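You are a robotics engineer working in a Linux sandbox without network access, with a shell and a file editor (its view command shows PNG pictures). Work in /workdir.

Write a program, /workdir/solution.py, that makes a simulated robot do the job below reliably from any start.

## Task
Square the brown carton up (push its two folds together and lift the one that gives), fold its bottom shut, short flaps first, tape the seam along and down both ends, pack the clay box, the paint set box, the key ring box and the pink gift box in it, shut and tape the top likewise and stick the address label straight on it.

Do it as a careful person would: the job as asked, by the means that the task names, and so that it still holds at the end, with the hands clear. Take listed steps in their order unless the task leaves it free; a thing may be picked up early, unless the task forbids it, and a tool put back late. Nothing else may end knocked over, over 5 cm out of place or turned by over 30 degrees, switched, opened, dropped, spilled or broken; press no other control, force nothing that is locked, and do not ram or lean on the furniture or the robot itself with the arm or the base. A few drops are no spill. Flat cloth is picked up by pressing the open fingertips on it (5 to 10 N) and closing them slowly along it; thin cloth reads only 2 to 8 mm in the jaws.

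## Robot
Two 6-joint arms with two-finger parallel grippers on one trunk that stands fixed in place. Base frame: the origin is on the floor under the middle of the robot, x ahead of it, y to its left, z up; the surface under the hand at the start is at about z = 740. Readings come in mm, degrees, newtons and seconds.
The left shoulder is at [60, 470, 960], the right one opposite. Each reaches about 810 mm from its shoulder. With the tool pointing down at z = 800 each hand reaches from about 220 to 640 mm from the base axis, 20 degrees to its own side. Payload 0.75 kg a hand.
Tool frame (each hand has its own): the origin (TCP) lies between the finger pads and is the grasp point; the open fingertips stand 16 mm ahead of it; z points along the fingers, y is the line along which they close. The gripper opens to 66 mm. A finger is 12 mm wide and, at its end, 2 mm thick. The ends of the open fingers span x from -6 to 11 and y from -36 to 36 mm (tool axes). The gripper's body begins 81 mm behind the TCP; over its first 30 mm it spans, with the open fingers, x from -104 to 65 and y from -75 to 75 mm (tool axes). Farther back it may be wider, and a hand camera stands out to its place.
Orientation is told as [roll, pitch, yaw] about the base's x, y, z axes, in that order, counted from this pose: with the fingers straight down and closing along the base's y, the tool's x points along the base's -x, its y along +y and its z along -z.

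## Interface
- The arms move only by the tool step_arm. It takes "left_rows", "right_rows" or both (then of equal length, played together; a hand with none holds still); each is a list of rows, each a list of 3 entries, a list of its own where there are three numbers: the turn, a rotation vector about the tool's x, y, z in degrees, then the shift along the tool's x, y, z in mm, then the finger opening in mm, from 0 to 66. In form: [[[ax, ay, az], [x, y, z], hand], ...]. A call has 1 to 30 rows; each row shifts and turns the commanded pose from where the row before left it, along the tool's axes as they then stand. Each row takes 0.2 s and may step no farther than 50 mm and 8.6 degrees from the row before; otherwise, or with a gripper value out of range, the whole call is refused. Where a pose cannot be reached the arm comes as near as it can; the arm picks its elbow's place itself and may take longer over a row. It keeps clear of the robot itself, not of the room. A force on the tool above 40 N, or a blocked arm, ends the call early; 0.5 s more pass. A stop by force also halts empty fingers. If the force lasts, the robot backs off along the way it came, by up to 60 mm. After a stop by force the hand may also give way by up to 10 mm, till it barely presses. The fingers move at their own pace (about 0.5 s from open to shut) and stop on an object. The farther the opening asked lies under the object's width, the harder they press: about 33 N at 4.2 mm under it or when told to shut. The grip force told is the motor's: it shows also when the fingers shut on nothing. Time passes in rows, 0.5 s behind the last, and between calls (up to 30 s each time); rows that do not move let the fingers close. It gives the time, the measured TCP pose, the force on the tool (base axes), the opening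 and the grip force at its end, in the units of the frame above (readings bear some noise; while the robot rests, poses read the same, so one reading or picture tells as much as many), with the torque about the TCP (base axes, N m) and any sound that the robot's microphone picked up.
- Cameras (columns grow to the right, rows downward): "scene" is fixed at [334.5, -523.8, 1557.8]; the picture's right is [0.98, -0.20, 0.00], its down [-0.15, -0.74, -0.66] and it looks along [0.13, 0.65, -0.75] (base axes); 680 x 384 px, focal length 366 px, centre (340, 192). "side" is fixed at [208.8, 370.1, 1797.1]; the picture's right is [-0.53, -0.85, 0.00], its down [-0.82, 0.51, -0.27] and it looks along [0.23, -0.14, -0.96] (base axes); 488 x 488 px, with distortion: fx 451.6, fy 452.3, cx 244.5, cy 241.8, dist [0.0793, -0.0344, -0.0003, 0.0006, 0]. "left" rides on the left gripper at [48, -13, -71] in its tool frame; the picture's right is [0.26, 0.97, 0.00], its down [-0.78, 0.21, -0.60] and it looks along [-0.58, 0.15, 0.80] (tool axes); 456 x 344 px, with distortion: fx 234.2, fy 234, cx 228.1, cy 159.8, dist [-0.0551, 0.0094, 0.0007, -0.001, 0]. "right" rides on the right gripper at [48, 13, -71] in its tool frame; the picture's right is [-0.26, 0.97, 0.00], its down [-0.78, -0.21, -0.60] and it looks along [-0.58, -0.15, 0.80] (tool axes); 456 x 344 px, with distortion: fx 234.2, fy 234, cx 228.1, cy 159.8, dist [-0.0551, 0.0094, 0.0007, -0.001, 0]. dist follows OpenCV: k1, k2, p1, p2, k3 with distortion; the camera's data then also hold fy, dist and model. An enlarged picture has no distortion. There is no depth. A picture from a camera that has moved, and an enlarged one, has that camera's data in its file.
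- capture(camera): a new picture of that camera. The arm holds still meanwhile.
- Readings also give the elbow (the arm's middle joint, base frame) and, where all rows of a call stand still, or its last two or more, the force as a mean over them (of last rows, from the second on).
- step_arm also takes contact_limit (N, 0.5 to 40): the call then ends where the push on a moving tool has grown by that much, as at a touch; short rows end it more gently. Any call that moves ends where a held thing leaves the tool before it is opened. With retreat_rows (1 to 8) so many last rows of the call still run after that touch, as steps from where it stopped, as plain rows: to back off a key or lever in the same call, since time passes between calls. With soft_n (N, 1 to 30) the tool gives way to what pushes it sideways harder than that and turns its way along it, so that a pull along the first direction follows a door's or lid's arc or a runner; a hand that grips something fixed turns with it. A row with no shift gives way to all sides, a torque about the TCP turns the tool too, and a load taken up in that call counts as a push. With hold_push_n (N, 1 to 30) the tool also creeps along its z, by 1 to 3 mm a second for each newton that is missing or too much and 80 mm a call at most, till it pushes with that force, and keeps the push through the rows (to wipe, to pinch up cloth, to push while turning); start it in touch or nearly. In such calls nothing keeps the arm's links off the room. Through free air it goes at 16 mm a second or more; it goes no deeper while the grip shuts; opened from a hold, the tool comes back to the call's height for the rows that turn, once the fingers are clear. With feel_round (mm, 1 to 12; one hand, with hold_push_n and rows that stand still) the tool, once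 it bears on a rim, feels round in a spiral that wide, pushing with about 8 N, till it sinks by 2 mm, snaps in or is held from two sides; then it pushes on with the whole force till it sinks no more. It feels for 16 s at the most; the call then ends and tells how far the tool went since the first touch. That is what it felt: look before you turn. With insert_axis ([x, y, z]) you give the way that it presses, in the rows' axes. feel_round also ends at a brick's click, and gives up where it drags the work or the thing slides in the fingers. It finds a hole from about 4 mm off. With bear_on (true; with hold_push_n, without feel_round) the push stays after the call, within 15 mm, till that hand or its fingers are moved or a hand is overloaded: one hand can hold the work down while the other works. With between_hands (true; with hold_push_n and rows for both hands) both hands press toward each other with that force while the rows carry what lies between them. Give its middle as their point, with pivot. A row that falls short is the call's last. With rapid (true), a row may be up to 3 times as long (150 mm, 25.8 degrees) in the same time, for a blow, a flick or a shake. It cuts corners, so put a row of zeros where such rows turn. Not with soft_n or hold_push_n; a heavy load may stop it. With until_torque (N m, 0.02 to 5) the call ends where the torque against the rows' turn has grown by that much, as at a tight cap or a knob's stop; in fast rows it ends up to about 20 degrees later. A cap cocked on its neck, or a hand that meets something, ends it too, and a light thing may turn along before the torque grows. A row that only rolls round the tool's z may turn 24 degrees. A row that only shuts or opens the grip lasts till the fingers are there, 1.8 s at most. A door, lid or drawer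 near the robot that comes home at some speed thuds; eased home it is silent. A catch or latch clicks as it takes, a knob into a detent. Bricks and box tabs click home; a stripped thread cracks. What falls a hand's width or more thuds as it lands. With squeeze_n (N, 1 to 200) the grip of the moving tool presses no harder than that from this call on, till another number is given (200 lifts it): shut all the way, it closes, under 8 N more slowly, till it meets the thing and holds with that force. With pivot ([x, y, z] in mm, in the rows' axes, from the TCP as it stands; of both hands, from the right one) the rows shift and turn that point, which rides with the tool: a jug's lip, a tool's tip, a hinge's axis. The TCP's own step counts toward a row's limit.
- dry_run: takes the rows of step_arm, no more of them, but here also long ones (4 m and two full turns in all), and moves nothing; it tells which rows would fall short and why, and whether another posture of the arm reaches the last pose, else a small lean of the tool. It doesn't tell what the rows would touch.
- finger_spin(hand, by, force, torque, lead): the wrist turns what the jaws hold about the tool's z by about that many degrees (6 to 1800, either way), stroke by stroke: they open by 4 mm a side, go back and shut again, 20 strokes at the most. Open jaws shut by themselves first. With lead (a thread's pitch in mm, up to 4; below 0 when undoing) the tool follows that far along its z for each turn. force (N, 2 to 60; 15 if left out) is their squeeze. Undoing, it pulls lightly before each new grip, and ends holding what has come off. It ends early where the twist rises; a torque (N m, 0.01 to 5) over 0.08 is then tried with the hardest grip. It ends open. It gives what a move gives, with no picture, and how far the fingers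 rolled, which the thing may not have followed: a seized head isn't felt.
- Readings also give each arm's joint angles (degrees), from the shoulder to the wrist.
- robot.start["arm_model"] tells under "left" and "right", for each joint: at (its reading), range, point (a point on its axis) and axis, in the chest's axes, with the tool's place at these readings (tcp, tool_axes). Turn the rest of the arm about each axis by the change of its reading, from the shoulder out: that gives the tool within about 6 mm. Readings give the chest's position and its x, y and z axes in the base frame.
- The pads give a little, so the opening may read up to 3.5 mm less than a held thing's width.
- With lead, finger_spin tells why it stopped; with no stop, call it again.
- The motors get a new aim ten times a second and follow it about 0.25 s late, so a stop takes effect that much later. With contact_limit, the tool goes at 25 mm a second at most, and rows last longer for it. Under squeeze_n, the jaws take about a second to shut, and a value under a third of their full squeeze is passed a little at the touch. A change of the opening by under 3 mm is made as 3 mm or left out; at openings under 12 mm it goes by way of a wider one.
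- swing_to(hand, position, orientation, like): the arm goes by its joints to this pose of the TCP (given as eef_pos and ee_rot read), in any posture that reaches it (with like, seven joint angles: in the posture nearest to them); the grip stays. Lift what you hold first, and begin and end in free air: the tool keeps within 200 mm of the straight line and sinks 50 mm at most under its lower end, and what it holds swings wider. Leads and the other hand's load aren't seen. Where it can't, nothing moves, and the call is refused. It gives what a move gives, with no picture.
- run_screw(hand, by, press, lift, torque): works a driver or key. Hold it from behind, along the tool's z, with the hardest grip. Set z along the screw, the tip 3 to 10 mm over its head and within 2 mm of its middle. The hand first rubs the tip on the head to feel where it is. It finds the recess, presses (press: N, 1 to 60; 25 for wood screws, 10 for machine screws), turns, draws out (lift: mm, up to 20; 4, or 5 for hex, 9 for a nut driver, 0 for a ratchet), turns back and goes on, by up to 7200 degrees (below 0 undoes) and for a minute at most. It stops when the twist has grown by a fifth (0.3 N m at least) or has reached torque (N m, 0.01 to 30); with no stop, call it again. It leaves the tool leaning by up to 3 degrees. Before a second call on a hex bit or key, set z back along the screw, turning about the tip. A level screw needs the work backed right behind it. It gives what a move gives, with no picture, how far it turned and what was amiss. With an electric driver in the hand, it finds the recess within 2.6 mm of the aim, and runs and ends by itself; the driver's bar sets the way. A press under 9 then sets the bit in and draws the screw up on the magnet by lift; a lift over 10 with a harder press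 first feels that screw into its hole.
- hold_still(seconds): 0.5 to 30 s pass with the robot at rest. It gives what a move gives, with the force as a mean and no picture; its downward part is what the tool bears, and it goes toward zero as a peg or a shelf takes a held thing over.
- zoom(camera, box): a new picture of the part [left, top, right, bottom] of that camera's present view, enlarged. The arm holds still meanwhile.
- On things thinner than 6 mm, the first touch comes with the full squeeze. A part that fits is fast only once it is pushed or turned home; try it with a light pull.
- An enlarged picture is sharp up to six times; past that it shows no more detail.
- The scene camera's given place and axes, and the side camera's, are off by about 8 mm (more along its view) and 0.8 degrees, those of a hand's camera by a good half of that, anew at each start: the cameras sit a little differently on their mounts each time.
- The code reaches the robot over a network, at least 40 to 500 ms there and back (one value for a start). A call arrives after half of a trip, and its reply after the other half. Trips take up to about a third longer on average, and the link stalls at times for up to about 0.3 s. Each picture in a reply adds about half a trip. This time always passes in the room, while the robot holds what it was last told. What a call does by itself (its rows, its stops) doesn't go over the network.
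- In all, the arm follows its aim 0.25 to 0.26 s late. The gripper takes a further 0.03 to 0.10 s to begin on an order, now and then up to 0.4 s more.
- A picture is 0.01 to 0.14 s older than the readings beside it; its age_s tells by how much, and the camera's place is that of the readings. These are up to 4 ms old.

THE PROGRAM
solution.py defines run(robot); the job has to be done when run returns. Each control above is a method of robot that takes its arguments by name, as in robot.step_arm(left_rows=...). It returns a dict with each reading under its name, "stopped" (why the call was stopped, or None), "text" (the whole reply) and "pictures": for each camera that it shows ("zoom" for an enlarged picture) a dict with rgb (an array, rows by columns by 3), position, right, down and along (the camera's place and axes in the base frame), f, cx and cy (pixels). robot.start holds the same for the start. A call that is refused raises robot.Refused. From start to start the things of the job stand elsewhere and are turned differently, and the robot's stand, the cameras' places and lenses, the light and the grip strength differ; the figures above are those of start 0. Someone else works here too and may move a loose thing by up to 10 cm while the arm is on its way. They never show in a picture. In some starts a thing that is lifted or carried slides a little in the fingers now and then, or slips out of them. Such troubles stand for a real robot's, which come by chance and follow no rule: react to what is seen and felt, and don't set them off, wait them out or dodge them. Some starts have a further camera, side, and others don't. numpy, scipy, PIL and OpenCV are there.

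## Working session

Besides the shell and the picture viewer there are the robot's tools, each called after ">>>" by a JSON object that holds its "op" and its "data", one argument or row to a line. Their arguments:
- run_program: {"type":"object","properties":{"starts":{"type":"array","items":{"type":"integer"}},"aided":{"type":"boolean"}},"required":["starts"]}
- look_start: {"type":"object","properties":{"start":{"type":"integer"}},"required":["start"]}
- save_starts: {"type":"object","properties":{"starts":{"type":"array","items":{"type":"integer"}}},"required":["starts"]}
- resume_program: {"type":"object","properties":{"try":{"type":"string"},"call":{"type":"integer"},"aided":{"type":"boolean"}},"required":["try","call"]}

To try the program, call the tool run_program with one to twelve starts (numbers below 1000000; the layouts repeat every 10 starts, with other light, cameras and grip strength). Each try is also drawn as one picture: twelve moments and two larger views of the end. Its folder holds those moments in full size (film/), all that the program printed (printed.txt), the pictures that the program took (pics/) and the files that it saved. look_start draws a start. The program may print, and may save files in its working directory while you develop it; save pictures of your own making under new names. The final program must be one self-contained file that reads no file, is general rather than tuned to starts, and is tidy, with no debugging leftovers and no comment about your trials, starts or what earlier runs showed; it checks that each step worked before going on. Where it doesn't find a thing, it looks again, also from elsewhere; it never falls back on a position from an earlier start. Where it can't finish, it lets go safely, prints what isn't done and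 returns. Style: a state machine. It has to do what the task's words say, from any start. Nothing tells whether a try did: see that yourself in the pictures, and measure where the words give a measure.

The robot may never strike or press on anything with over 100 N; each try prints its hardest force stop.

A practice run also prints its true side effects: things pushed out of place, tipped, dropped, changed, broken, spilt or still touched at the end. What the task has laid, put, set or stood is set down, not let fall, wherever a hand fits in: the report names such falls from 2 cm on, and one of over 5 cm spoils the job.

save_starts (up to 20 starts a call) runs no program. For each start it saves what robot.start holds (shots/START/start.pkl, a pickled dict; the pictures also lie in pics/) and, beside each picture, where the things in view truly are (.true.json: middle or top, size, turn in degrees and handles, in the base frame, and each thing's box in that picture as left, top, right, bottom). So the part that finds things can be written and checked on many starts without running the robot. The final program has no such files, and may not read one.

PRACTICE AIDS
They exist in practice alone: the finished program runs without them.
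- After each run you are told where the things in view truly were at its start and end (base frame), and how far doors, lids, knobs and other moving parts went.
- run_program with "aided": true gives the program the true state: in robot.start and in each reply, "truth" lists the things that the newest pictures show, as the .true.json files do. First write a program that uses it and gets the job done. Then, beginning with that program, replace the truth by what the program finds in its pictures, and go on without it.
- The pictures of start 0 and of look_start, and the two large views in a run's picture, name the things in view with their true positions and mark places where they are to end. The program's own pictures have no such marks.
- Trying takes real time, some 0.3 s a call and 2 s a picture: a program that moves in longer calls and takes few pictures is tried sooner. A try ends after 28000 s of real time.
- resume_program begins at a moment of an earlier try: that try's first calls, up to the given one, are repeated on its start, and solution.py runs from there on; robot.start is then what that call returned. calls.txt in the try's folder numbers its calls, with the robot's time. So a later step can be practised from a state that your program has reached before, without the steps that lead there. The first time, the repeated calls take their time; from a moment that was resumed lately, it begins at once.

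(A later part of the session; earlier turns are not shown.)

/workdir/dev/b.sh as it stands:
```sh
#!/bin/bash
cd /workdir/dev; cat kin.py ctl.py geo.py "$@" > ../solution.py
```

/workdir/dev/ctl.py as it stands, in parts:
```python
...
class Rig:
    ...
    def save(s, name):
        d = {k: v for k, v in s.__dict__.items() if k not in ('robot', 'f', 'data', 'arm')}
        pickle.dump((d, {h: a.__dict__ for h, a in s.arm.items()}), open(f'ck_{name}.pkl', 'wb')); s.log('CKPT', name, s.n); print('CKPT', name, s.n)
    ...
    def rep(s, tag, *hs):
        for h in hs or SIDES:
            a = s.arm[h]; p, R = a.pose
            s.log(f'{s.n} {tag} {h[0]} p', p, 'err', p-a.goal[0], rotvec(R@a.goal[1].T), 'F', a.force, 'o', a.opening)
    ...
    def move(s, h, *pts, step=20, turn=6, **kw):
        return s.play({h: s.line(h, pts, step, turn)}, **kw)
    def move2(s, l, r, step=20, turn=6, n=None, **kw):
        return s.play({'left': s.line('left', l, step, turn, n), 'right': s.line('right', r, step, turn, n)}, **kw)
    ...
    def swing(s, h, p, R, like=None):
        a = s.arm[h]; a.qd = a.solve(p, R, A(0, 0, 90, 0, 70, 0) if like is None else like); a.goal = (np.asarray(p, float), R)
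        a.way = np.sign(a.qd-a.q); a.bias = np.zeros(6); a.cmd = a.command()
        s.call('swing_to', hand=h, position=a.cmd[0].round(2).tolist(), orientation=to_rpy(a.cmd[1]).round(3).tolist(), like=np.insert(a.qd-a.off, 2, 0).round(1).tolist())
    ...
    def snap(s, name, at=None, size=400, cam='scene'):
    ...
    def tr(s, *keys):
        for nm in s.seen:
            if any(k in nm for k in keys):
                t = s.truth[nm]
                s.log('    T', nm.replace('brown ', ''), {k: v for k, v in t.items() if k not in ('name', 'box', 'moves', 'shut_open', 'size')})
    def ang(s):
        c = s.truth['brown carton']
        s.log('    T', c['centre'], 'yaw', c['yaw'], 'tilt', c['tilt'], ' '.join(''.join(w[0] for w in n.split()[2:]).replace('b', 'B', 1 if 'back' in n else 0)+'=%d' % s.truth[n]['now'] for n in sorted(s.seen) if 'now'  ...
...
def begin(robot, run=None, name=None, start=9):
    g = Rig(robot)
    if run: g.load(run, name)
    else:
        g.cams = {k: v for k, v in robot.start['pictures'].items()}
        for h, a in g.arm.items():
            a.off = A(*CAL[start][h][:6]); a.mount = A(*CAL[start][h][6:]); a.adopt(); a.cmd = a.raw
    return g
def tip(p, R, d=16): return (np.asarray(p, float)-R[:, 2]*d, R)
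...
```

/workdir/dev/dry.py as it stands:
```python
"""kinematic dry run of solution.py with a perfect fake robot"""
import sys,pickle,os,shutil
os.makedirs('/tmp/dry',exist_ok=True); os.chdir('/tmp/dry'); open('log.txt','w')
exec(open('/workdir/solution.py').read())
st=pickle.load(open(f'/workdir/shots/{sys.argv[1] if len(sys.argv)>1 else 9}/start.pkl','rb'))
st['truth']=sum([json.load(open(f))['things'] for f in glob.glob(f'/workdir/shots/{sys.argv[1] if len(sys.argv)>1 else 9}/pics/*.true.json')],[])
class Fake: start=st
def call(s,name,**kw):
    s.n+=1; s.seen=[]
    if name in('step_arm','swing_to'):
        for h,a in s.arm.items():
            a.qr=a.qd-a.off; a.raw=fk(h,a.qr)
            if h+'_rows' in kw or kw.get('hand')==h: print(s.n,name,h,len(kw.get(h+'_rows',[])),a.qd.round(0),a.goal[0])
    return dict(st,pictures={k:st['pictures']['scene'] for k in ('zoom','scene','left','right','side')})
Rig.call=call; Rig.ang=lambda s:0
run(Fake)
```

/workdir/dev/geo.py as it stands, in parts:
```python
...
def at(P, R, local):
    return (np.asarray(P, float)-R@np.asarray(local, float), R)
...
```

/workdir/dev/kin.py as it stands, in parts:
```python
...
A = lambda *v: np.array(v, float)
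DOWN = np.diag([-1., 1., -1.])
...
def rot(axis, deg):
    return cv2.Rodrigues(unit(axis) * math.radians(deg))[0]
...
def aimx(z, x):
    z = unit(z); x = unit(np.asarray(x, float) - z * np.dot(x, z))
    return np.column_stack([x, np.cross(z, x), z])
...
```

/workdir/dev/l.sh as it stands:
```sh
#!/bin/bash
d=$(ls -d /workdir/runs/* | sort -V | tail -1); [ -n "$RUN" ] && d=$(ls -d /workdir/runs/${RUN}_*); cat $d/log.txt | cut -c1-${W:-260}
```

>>> {"op": "resume_program", "data": {
  "try": "runs/022_start9",
  "call": 39,
  "aided": true
}}

```text
start 9: the program crashed; ended at 91 s after 3 calls; force stops 0; side effects: none; picture: runs/023_start9/film.png
truly, at the start (base frame, mm): brown carton middle [430.0, 100.0, 742.0], turned -90.0 degrees; clay box middle [344.0, 476.0, 765.0], turned 67.0 degrees; brown carton inside top [385.0, 100.0, 818.0], turned -90.0 degrees; paint set box middle [415.0, 441.0, 763.0], turned 60.0 degrees; key ring box middle [487.0, 406.0, 761.0], turned 70.0 degrees; pink gift box middle [559.0, 371.0, 767.0], turned 57.0 degrees; address label middle [469.0, -250.0, 815.0], turned -90.0 degrees; brown carton back bottom flap middle [341.0, -50.0, 751.0], turned to 0.0 degrees (shut 90.0, open 0.0); brown carton back wall middle [430.0, -50.0, 751.0], turned to 178.0 degrees (shut 90.0, open 0.0); brown carton front bottom flap middle [341.0, 100.0, 742.0], turned to 0.0 degrees (shut 90.0, open 0.0); brown carton left bottom flap middle [345.0, 135.0, 748.0], turned to 0.0 degrees (shut 90.0, open 0.0); order ware board middle [449.0, 419.0, 744.0], turned 64.0 degrees; brown carton left wall middle [430.0, 135.0, 748.0], turned to 2.0 degrees (shut 90.0, open 0.0); door lever middle [89.0, 671.0, 1021.0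], turned to -0.0 degrees (shut 0.0, open 40.0); brown carton back top flap middle [519.0, -50.0, 751.0], turned to 0.0 degrees (shut 90.0, open 0.0); brown carton front top flap middle [519.0, 100.0, 742.0], turned to 0.0 degrees (shut 90.0, open 0.0)
truly, at the end (base frame, mm): brown carton middle [393.0, 66.0, 742.0], turned -92.0 degrees; clay box middle [344.0, 476.0, 765.0], turned 67.0 degrees; brown carton inside top [349.0, 68.0, 818.0], turned -92.0 degrees; paint set box middle [415.0, 441.0, 763.0], turned 60.0 degrees; key ring box middle [487.0, 406.0, 761.0], turned 70.0 degrees; pink gift box middle [559.0, 371.0, 767.0], turned 57.0 degrees; address label middle [469.0, -250.0, 815.0], turned -90.0 degrees; brown carton right wall middle [388.0, -73.0, 813.0], turned to 68.4 degrees (shut 90.0, open 0.0); brown carton right top flap middle [472.0, -77.0, 813.0], turned to -0.0 degrees (shut 90.0, open 0.0); brown carton back wall middle [391.0, 11.0, 885.0], turned to 111.6 degrees (shut 90.0, open 0.0); brown carton right bottom flap middle [303.0, -69.0, 813.0], turned to -0.0 degrees (shut 90.0, open 0.0); brown carton back top flap middle [480.0, 8.0, 885.0], turned to 0.0 degrees (shut 90.0, open 0.0); brown carton back bottom flap middle [302.0, 15.0, 885.0], turned to 0.0 degrees (shut 90.0, open 0.0); label feeder middle [495.0, -250.0, 777.0], turned -90.0 degrees; brown carton front top flap middle [482.0, 62.0, 742.0], turned to 0.1 degrees (shut 90.0, open 0.0); brown carton front bottom flap middle [305.0, 70.0, 742.0], turned to 0.1 degrees (shut 90.0, open 0.0)
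truly, parts that move: brown carton back bottom flap turns from 90 (shut) to 0 (open) degrees: 0 at the start, 0 to 0 on the way, 0 at the end; brown carton back wall turns from 90 (shut) to 0 (open) degrees: 178 at the start, 89.5 to 178 on the way, 111.6 at the end; brown carton front bottom flap turns from 90 (shut) to 0 (open) degrees: 0 at the start, 0 to 0.1 on the way, 0.1 at the end; brown carton left bottom flap turns from 90 (shut) to 0 (open) degrees: 0 at the start, 0 to 0 on the way, 0 at the end; brown carton left wall turns from 90 (shut) to 0 (open) degrees: 2 at the start, 2 to 90.5 on the way, 68.5 at the end; door lever turns from 0 (shut) to 40 (open) degrees: -0 at the start, -0 to -0 on the way, -0 at the end; brown carton back top flap turns from 90 (shut) to 0 (open) degrees: 0 at the start, 0 to 0 on the way, 0 at the end; brown carton front top flap turns from 90 (shut) to 0 (open) degrees: 0 at the start, 0 to 0.1 on the way, 0.1 at the end
Traceback (most recent call last):
  File "solution.py", line 273, in run
    g.move('right', *[corner(t, np.interp(t, [a, a+10, 120, 150], [164, 158, 158, 166])) for t in np.linspace(a, top, 22)], step=15); g.rep('top', 'right'); look('top')
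    ~~~~~~^^^^^^^^^^^^^^^^^^^^^^^^^^^^^^^^^^^^^^^^^^^^^^^^^^^^^^^^^^^^^^^^^^^^^^^^^^^^^^^^^^^^^^^^^^^^^^^^^^^^^^^^^^^^^^^^^^^^^^^^^^
  File "solution.py", line 162, in move
    return s.play({h: s.line(h, pts, step, turn)}, **kw)
           ~~~~~~^^^^^^^^^^^^^^^^^^^^^^^^^^^^^^^^^^^^^^^
  File "solution.py", line 144, in play
    rows = {h+'_rows': [s.arm[h].row(*path[min(j, len(path)-1)]) for j in range(i, min(n, i+30))] for h, path in paths.items()}
                        ~~~~~~~~~~~~^^^^^^^^^^^^^^^^^^^^^^^^^^^^
  File "solution.py", line 99, in row
    q = s.solve(p, R)
  File "solution.py", line 94, in solve
    if not qs: raise Unreachable(f'{s.side} {p} {R[:,2]}')
               ^^^^^^^^^^^^^^^^^^^^^^^^^^^^^^^^^^^^^^^^^^^
<run_path>.Unreachable: right [394.   95.4 827.9] [ 0.   0.3 -1. ]
```

```bash
cd /workdir/dev; ./l.sh; python3 mos.py 4 320 's0*.jpg'
```

```text
42 on r p [ 387.6 -107.   888.4] err [ 0.6 -0.2 -0.8] [-0.   0.4 -0.2] F [-5.1 -5.6  1.4] o 46.0Traceback (most recent call last):
  File "/workdir/dev/mos.py", line 24, in <module>
    cv2.imwrite('/workdir/pics/m.png', np.vstack(rows)); print(run, len(ims), np.vstack(rows).shape)
                                       ~~~~~~~~~^^^^^^
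    return _nx.concatenate(arrs, 0, dtype=dtype, casting=casting)
           ~~~~~~~~~~~~~~~^^^^^^^^^^^^^^^^^^^^^^^^^^^^^^^^^^^^^^^
ValueError: need at least one array to concatenate
```

View /workdir/pics/m.png

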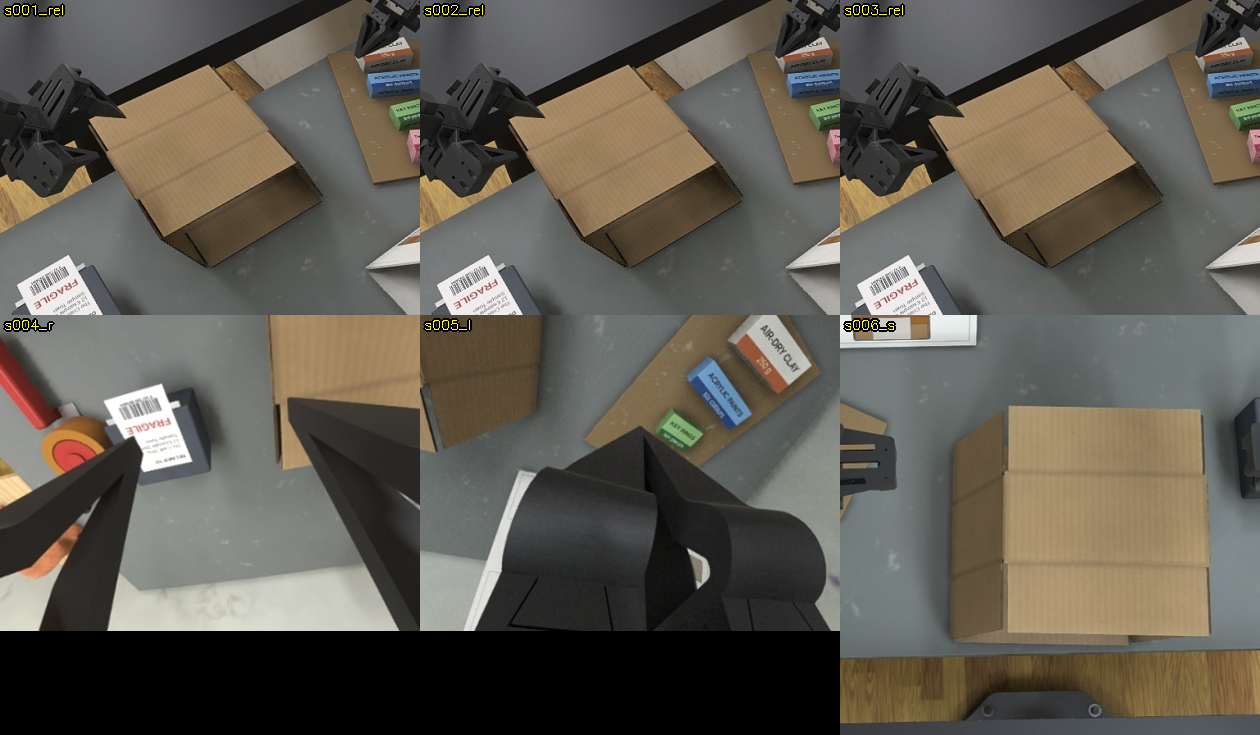

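```bash
cd /workdir/dev; cat > t14.py <<'EOF'
def run(robot):
    g = begin(robot, '022', 'free'); C = A(400, 100, 820); g.n = 39
    def look(n): g.snap(n, C, 600); g.ang()
    g.swing('left', A(300, 480, 1050), DOWN)
    for top in (150, 168):
        c = g.truth['brown carton']; G = rot(Z, c['yaw']+90); O = A(*c['centre'][:2], 0); a = g.truth['brown carton left wall']['now']
        def corner(th, dz=0, out=4):
            t = math.radians(th); P = A(0, -110-140*math.cos(t)-out*math.sin(t), 743.5+140*math.sin(t)-out*math.cos(t)+dz)
            return at(O+G@P, G@rot(X, 45)@DOWN, (0, -33, 16))+(66,)
        if top == 150: g.swing('right', *corner(a-8, 50)[:2])
        g.move('right', corner(a-8, 5), corner(a+1, 3), step=8); g.rep('on', 'right')
        g.move('right', *[corner(t, np.interp(t, [a, a+6, 120, 150], [0, -10, -10, -3])) for t in np.linspace(a+2, top, 22)], step=15); g.rep('top', 'right'); look('top')
        g.move('right', *[corner(t, 3) for t in np.linspace(top, 66, 22)], corner(66, 50), step=15); look('rest')
        g.save(f'r{top}')
EOF
./b.sh t14.py; python3 dry.py
```

```text
40 swing_to left 0 [ -2. -23. 115.  -0.  88.  -2.] [ 300.  480. 1050.]
41 swing_to right 0 [ 35.  14. 105.  54.  44.   2.] [ 387.1 -104.3  948. ]
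42 step_arm right 9 [ 37.  20. 105.  59.  40.  -3.] [387.7 -84.7 910.9]
43 step_arm right 22 [52. 47. 69. 47. 35. 21.] [393.7  87.3 848.6]
45 step_arm right 26 [ 36.  15. 103.  53.  44.   5.] [387.5 -92.5 954.4]
CKPT r150 46
47 step_arm right 10 [ 37.  20. 105.  59.  40.  -3.] [387.7 -84.7 910.9]
48 step_arm right 22 [53. 54. 64. 49. 33. 20.] [394.3 104.1 808.2]
50 step_arm right 26 [ 36.  15. 103.  53.  44.   5.] [387.5 -92.5 954.4]
CKPT r168 51
```

>>> {"op": "resume_program", "data": {
  "try": "runs/022_start9",
  "call": 39,
  "aided": true
}}

```text
start 9: the program crashed; ended at 109 s after 8 calls; force stops 0; side effects: carton back is still touched; picture: runs/024_start9/film.png
truly, at the start (base frame, mm): brown carton middle [430.0, 100.0, 742.0], turned -90.0 degrees; clay box middle [344.0, 476.0, 765.0], turned 67.0 degrees; brown carton inside top [385.0, 100.0, 818.0], turned -90.0 degrees; paint set box middle [415.0, 441.0, 763.0], turned 60.0 degrees; key ring box middle [487.0, 406.0, 761.0], turned 70.0 degrees; pink gift box middle [559.0, 371.0, 767.0], turned 57.0 degrees; address label middle [469.0, -250.0, 815.0], turned -90.0 degrees; brown carton back bottom flap middle [341.0, -50.0, 751.0], turned to 0.0 degrees (shut 90.0, open 0.0); brown carton back wall middle [430.0, -50.0, 751.0], turned to 178.0 degrees (shut 90.0, open 0.0); brown carton front bottom flap middle [341.0, 100.0, 742.0], turned to 0.0 degrees (shut 90.0, open 0.0); brown carton left bottom flap middle [345.0, 135.0, 748.0], turned to 0.0 degrees (shut 90.0, open 0.0); order ware board middle [449.0, 419.0, 744.0], turned 64.0 degrees; brown carton left wall middle [430.0, 135.0, 748.0], turned to 2.0 degrees (shut 90.0, open 0.0); door lever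 middle [89.0, 671.0, 1021.0], turned to -0.0 degrees (shut 0.0, open 40.0); brown carton back top flap middle [519.0, -50.0, 751.0], turned to 0.0 degrees (shut 90.0, open 0.0); brown carton front top flap middle [519.0, 100.0, 742.0], turned to 0.0 degrees (shut 90.0, open 0.0)
truly, at the end (base frame, mm): brown carton middle [398.0, 157.0, 742.0], turned -92.0 degrees; clay box middle [344.0, 476.0, 765.0], turned 67.0 degrees; brown carton inside top [354.0, 159.0, 818.0], turned -92.0 degrees; paint set box middle [415.0, 441.0, 763.0], turned 60.0 degrees; key ring box middle [487.0, 406.0, 761.0], turned 70.0 degrees; pink gift box middle [559.0, 371.0, 767.0], turned 57.0 degrees; address label middle [469.0, -250.0, 815.0], turned -90.0 degrees; brown carton back wall middle [398.0, 150.0, 895.0], turned to 92.9 degrees (shut 90.0, open 0.0); brown carton back top flap middle [487.0, 146.0, 895.0], turned to 0.0 degrees (shut 90.0, open 0.0); brown carton back bottom flap middle [309.0, 154.0, 895.0], turned to 0.0 degrees (shut 90.0, open 0.0); brown carton right wall middle [394.0, 42.0, 818.0], turned to 87.1 degrees (shut 90.0, open 0.0); brown carton right top flap middle [479.0, 38.0, 818.0], turned to -0.0 degrees (shut 90.0, open 0.0); brown carton right bottom flap middle [309.0, 45.0, 818.0], turned to -0.0 degrees (shut 90.0, open 0.0); brown carton left wall middle [403.0, 265.0, 819.0], turned to 87.1 degrees (shut 90.0, open 0.0); brown carton left top flap middle [488.0, 262.0, 819.0], turned to 0.0 degrees (shut 90.0, open 0.0); brown carton left bottom flap middle [318.0, 269.0, 819.0], turned to 0.0 degrees (shut 90.0, open 0.0)
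truly, parts that move: brown carton back bottom flap turns from 90 (shut) to 0 (open) degrees: 0 at the start, 0 to 0 on the way, 0 at the end; brown carton back wall turns from 90 (shut) to 0 (open) degrees: 178 at the start, 63.4 to 178 on the way, 92.9 at the end; brown carton front bottom flap turns from 90 (shut) to 0 (open) degrees: 0 at the start, 0 to 0.1 on the way, 0.1 at the end; brown carton left bottom flap turns from 90 (shut) to 0 (open) degrees: 0 at the start, 0 to 0 on the way, 0 at the end; brown carton left wall turns from 90 (shut) to 0 (open) degrees: 2 at the start, 2 to 116.6 on the way, 87.1 at the end; door lever turns from 0 (shut) to 40 (open) degrees: -0 at the start, -0 to -0 on the way, -0 at the end; brown carton back top flap turns from 90 (shut) to 0 (open) degrees: 0 at the start, 0 to 0 on the way, 0 at the end; brown carton front top flap turns from 90 (shut) to 0 (open) degrees: 0 at the start, 0 to 0.1 on the way, 0.1 at the end
CKPT r150 46
Traceback (most recent call last):
  File "solution.py", line 273, in run
    g.move('right', *[corner(t, np.interp(t, [a, a+6, 120, 150], [0, -10, -10, -3])) for t in np.linspace(a+2, top, 22)], step=15); g.rep('top', 'right'); look('top')
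    ~~~~~~^^^^^^^^^^^^^^^^^^^^^^^^^^^^^^^^^^^^^^^^^^^^^^^^^^^^^^^^^^^^^^^^^^^^^^^^^^^^^^^^^^^^^^^^^^^^^^^^^^^^^^^^^^^^^^^^^^^^^^^^
  File "solution.py", line 162, in move
    return s.play({h: s.line(h, pts, step, turn)}, **kw)
           ~~~~~~^^^^^^^^^^^^^^^^^^^^^^^^^^^^^^^^^^^^^^^
  File "solution.py", line 144, in play
    rows = {h+'_rows': [s.arm[h].row(*path[min(j, len(path)-1)]) for j in range(i, min(n, i+30))] for h, path in paths.items()}
                        ~~~~~~~~~~~~^^^^^^^^^^^^^^^^^^^^^^^^^^^^
  File "solution.py", line 99, in row
    q = s.solve(p, R)
  File "solution.py", line 94, in solve
    if not qs: raise Unreachable(f'{s.side} {p} {R[:,2]}')
               ^^^^^^^^^^^^^^^^^^^^^^^^^^^^^^^^^^^^^^^^^^^
<run_path>.Unreachable: right [398.7 175.2 850.1] [ 0.   0.7 -0.7]
```

```bash
cd /workdir/dev; ./l.sh; python3 mos.py 4 320 's0*.jpg'
```

```text
42 on r p [389.2 -86.2 909.2] err [ 1.5 -1.5 -1.7] [-0.2  0.1 -0.1] F [-5.8 -6.4  0.2] o 65.9
43 top r p [395.3  94.9 868. ] err [ 1.6  7.6 19.4] [ 1.9 -0.5 -0.6] F [-3.2 -4.4  9.2] o 65.9
    T [398.0, 154.0, 742.0] yaw -92.0 tilt 0 Bbf=0 Btf=0 Bw=63 fbf=0 ftf=0 lw=116 rbf=0 rtf=0 rw=116
    T [398.0, 155.0, 742.0] yaw -92.0 tilt 0 Bbf=0 Btf=0 Bw=111 fbf=0 rbf=0 rtf=0 rw=68
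CKPT r150 46
47 on r p [399.3 122.4 932.6] err [ 2.5  4.1 25.5] [ 2.4 -0.8 -0.5] F [-5.  -9.  12.5] o 64.2
/workdir/runs/024_start9 2 (240, 1280, 3)
```

View /workdir/pics/m.png

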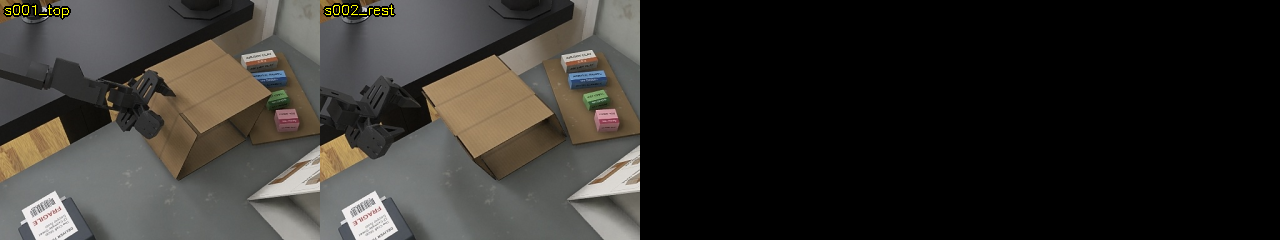

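```bash
cd /workdir/dev; cat > t14.py <<'EOF'
def run(robot):
    g = begin(robot, '021', 'off'); C = A(400, 100, 820)
    def look(n): g.rep(n, 'right'); g.snap(n, C, 600); g.ang()
    g.swing('left', A(300, 480, 1050), DOWN)
    c = g.truth['brown carton']; G = rot(Z, c['yaw']+90); O = A(*c['centre'][:2], 0)
    def corner(th, dz=0, out=3, r=146):
        t = math.radians(th); P = A(-6, -110-r*math.cos(t)-out*math.sin(t), 743.5+r*math.sin(t)-out*math.cos(t)+dz)
        return at(O+G@P, G@rot(X, 45)@DOWN, (0, -33, 16))+(66,)
    g.move('right', *[corner(t, np.interp(t, [104, 130, 150], [-12, -10, -6])) for t in np.linspace(106, 150, 12)], step=15); look('150')
    g.move('right', *[corner(t, -6) for t in np.linspace(152, 162, 4)], step=15); look('162')
    g.save('deep')
    g.move('right', *[corner(t, 3) for t in np.linspace(160, 66, 24)], corner(66, 50), step=15); look('rest')
    g.save('rest')
EOF
./b.sh t14.py; python3 dry.py
```

```text
26 swing_to left 0 [ -2. -23. 115.  -0.  88.  -2.] [ 300.  480. 1050.]
27 step_arm right 12 [53. 53. 57. 42. 39. 27.] [401.5 113.1 847.7]
29 step_arm right 4 [53. 58. 52. 42. 38. 28.] [401.7 126.  820.1]
CKPT deep 30
31 step_arm right 28 [37. 18. 97. 50. 46.  8.] [398.2 -74.  960.3]
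CKPT rest 32
```

>>> {"op": "resume_program", "data": {
  "try": "runs/021_start9",
  "call": 25,
  "aided": true
}}

```text
start 9: the program ran to its end; ended at 54 s after 8 calls; force stops 1, the hardest at 40 N; side effects: none; picture: runs/025_start9/film.png
truly, at the start (base frame, mm): brown carton middle [430.0, 100.0, 742.0], turned -90.0 degrees; clay box middle [344.0, 476.0, 765.0], turned 67.0 degrees; brown carton inside top [385.0, 100.0, 818.0], turned -90.0 degrees; paint set box middle [415.0, 441.0, 763.0], turned 60.0 degrees; key ring box middle [487.0, 406.0, 761.0], turned 70.0 degrees; pink gift box middle [559.0, 371.0, 767.0], turned 57.0 degrees; address label middle [469.0, -250.0, 815.0], turned -90.0 degrees; brown carton back bottom flap middle [341.0, -50.0, 751.0], turned to 0.0 degrees (shut 90.0, open 0.0); brown carton back wall middle [430.0, -50.0, 751.0], turned to 178.0 degrees (shut 90.0, open 0.0); brown carton front bottom flap middle [341.0, 100.0, 742.0], turned to 0.0 degrees (shut 90.0, open 0.0); brown carton left bottom flap middle [345.0, 135.0, 748.0], turned to 0.0 degrees (shut 90.0, open 0.0); order ware board middle [449.0, 419.0, 744.0], turned 64.0 degrees; brown carton left wall middle [430.0, 135.0, 748.0], turned to 2.0 degrees (shut 90.0, open 0.0); door lever middle [89.0, 671.0, 1021.0], turned to -0.0 degrees (shut 0.0, open 40.0); brown carton back top flap middle [519.0, -50.0, 751.0], turned to 0.0 degrees (shut 90.0, open 0.0); brown carton front top flap middle [519.0, 100.0, 742.0], turned to 0.0 degrees (shut 90.0, open 0.0)
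truly, at the end (base frame, mm): brown carton middle [397.0, 84.0, 742.0], turned -89.0 degrees; clay box middle [344.0, 476.0, 765.0], turned 67.0 degrees; brown carton inside top [352.0, 83.0, 818.0], turned -89.0 degrees; paint set box middle [415.0, 441.0, 763.0], turned 60.0 degrees; key ring box middle [487.0, 406.0, 761.0], turned 70.0 degrees; pink gift box middle [559.0, 371.0, 767.0], turned 57.0 degrees; address label middle [469.0, -250.0, 815.0], turned -90.0 degrees; brown carton back wall middle [397.0, 29.0, 885.0], turned to 111.7 degrees (shut 90.0, open 0.0); brown carton right wall middle [398.0, -56.0, 813.0], turned to 68.3 degrees (shut 90.0, open 0.0); brown carton back bottom flap middle [309.0, 28.0, 885.0], turned to 0.0 degrees (shut 90.0, open 0.0); brown carton back top flap middle [486.0, 29.0, 885.0], turned to 0.0 degrees (shut 90.0, open 0.0); brown carton right bottom flap middle [313.0, -56.0, 813.0], turned to -0.0 degrees (shut 90.0, open 0.0); brown carton right top flap middle [483.0, -55.0, 813.0], turned to -0.0 degrees (shut 90.0, open 0.0); label feeder middle [495.0, -250.0, 777.0], turned -90.0 degrees; brown carton front bottom flap middle [308.0, 83.0, 742.0], turned to 0.1 degrees (shut 90.0, open 0.0); door lever middle [89.0, 671.0, 1021.0], turned to -0.0 degrees (shut 0.0, open 40.0)
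truly, parts that move: brown carton back bottom flap turns from 90 (shut) to 0 (open) degrees: 0 at the start, 0 to 0 on the way, 0 at the end; brown carton back wall turns from 90 (shut) to 0 (open) degrees: 178 at the start, 45 to 178 on the way, 111.7 at the end; brown carton front bottom flap turns from 90 (shut) to 0 (open) degrees: 0 at the start, 0 to 0.1 on the way, 0.1 at the end; brown carton left bottom flap turns from 90 (shut) to 0 (open) degrees: 0 at the start, 0 to 0 on the way, 0 at the end; brown carton left wall turns from 90 (shut) to 0 (open) degrees: 2 at the start, 2 to 135 on the way, 68.3 at the end; door lever turns from 0 (shut) to 40 (open) degrees: -0 at the start, -0 to -0 on the way, -0 at the end; brown carton back top flap turns from 90 (shut) to 0 (open) degrees: 0 at the start, 0 to 0 on the way, 0 at the end; brown carton front top flap turns from 90 (shut) to 0 (open) degrees: 0 at the start, 0 to 0.1 on the way, 0.1 at the end
CKPT deep 30
CKPT rest 33
```

```bash
cd /workdir/dev; ./l.sh; python3 mos.py 4 320 's0*.jpg'
```

```text
27 150 r p [416.7 115.2 887.1] err [15.2  2.2 39.3] [ 3.2 -0.9 -1.8] F [ -8.  -15.9  20.3] o 64.2
    T [415.0, 110.0, 742.0] yaw -92.0 tilt 0 Bbf=0 Btf=0 Bw=45 fbf=0 ftf=0 lw=135 rbf=0 rtf=0 rw=135
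  STOPPED 29 stopped in row 4 (right hand): the force on the tool passed its limit at 40 N (the readings are from after the stop); the commanded pose is now the measured one
  NOTE 29 stops so far: 1, the hardest at 40 N
29 162 r p [423.5 131.1 888.7] err [0. 0. 0.] [0. 0. 0.] F [1.5 2.  1.2] o 65.4
    T [422.0, 127.0, 742.0] yaw -92.0 tilt 0 Bbf=0 Btf=0 Bw=45 fbf=0 ftf=0 lw=135 rbf=0 rtf=0 rw=135
CKPT deep 30
  NOTE 31 stops so far: 1, the hardest at 40 N
  NOTE 32 stops so far: 1, the hardest at 40 N
32 rest r p [397.4 -74.6 955. ] err [-0.8 -0.6 -5.3] [-0.6  0.4  0.4] F [ 0.4  1.6 -5.4] o 65.9
    T [397.0, 84.0, 742.0] yaw -89.0 tilt 0 Bbf=0 Btf=0 Bw=111 fbf=0 lw=68 rbf=0 rtf=0 rw=68
CKPT rest 33
/workdir/runs/025_start9 3 (240, 1280, 3)
```

```bash
cd /workdir/dev
cat > t15.py <<'EOF'
def run(robot):
    g = begin(robot, '025', 'rest'); C = A(400, 60, 840)
    def look(n): g.rep(n); g.snap(n, C, 620); g.ang()
    c = g.truth['brown carton']; G = rot(Z, c['yaw']+90); O = A(*c['centre'][:2], 0); t = math.radians(68.3)
    M = O+G@A(0, -76*math.cos(t), 743.5+76*math.sin(t))
    def hands(M, gap, tilt, roll=0, G=G):
        out = []
        for sg in (1, -1):
            R = G@rot(Y, roll)@rot(X, sg*tilt)@aimx(-sg*Y, -Z)
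            out.append(tip(M+G@A(0, sg*gap, -sg*4*math.cos(math.radians(roll))), R)+(66,))
        return out
    def go(*ws, **kw): g.move2([w[0] for w in ws], [w[1] for w in ws], **kw)
    w = hands(M+Z*100, 165, 35)
    g.swing('left', *w[0][:2], like=A(20, 20, 120, 60, 60, 0)); g.swing('right', *w[1][:2], like=A(20, 20, 120, 60, 60, 0))
    go(hands(M, 135, 35), hands(M, 120, 35), step=10); look('at')
    go(hands(M, 104, 35), step=4); look('sq')
    N = A(420, 50, 900)
    go(hands(M+Z*30, 104, 35), hands(N, 103, 0), step=8, turn=3); look('up')
    go(hands(N, 103, 0, 90), turn=4); look('rolled')
    N = A(420, 50, 865)
    go(hands(N, 103, 0, 90), step=4); look('down')
    go(hands(N, 125, 0, 90), hands(N+Z*20, 165, 0, 90), step=5); look('free')
    g.snap('s', C, 500, cam='side'); g.ang(); g.tr('carton')
    g.save('stand')
EOF
./b.sh t15.py; python3 dry.py
```

```text
34 swing_to left 0 [  12.   12.  121.   70.   58. -124.] [394.4 234.  919.3]
35 swing_to right 0 [  28.   19.  109.   73.   50. -113.] [ 400.6 -122.2  927.3]
36 step_arm left 13 [  19.   29.  120.   87.   50. -142.] [395.2 189.  819.3]
36 step_arm right 13 [  34.   35.  105.   88.   44. -129.] [399.8 -77.2 827.3]
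38 step_arm left 4 [  22.   30.  119.   88.   49. -140.] [395.4 173.  819.3]
38 step_arm right 4 [  36.   36.  103.   88.   42. -127.] [399.5 -61.2 827.3]
40 step_arm left 16 [  16.   37.  115.  105.   82. -153.] [417.9 169.  896. ]
40 step_arm right 16 [  29.   41.  103.  113.   74. -147.] [422.1 -69.  904. ]
42 step_arm left 23 [ 16.  37. 115. 105.  82. -63.] [417.9 169.  900. ]
42 step_arm right 23 [ 29.  42. 103. 113.  74. -58.] [422.1 -69.  900. ]
44 step_arm left 9 [ 16.  43. 113. 106.  83. -67.] [417.9 169.  865. ]
44 step_arm right 9 [ 29.  47. 101. 114.  76. -61.] [422.1 -69.  865. ]
46 step_arm left 14 [  6.  38. 118.  97.  87. -66.] [416.8 231.  885. ]
46 step_arm right 14 [ 21.  41. 109. 107.  80. -62.] [ 423.2 -131.   885. ]
CKPT stand 48
```

```bash
cd /workdir; ls dev; cat dev/b.sh; cat dev/t15.py
```

```text
b.sh
base.py
cal.py
ctl.py
dry.py
fitarm.py
fitsag.py
fitsag2.py
fitsag3.py
geo.py
gun.py
kin.py
l.sh
mos.py
s1.py
s2.py
t1.py
t10.py
t11.py
t12.py
t13.py
t14.py
t15.py
t2.py
t3.py
t4.py
t5.py
t6.py
t7.py
t8.py
t9.py
vis.py
#!/bin/bash
cd /workdir/dev; cat kin.py ctl.py geo.py "$@" > ../solution.py
def run(robot):
    g = begin(robot, '025', 'rest'); C = A(400, 60, 840)
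    def look(n): g.rep(n); g.snap(n, C, 620); g.ang()
    c = g.truth['brown carton']; G = rot(Z, c['yaw']+90); O = A(*c['centre'][:2], 0); t = math.radians(68.3)
    M = O+G@A(0, -76*math.cos(t), 743.5+76*math.sin(t))
    def hands(M, gap, tilt, roll=0, G=G):
        out = []
        for sg in (1, -1):
            R = G@rot(Y, roll)@rot(X, sg*tilt)@aimx(-sg*Y, -Z)
            out.append(tip(M+G@A(0, sg*gap, -sg*4*math.cos(math.radians(roll))), R)+(66,))
        return out
    def go(*ws, **kw): g.move2([w[0] for w in ws], [w[1] for w in ws], **kw)
    w = hands(M+Z*100, 165, 35)
    g.swing('left', *w[0][:2], like=A(20, 20, 120, 60, 60, 0)); g.swing('right', *w[1][:2], like=A(20, 20, 120, 60, 60, 0))
    go(hands(M, 135, 35), hands(M, 120, 35), step=10); look('at')
    go(hands(M, 104, 35), step=4); look('sq')
    N = A(420, 50, 900)
    go(hands(M+Z*30, 104, 35), hands(N, 103, 0), step=8, turn=3); look('up')
    go(hands(N, 103, 0, 90), turn=4); look('rolled')
    N = A(420, 50, 865)
    go(hands(N, 103, 0, 90), step=4); look('down')
    go(hands(N, 125, 0, 90), hands(N+Z*20, 165, 0, 90), step=5); look('free')
    g.snap('s', C, 500, cam='side'); g.ang(); g.tr('carton')
    g.save('stand')
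```

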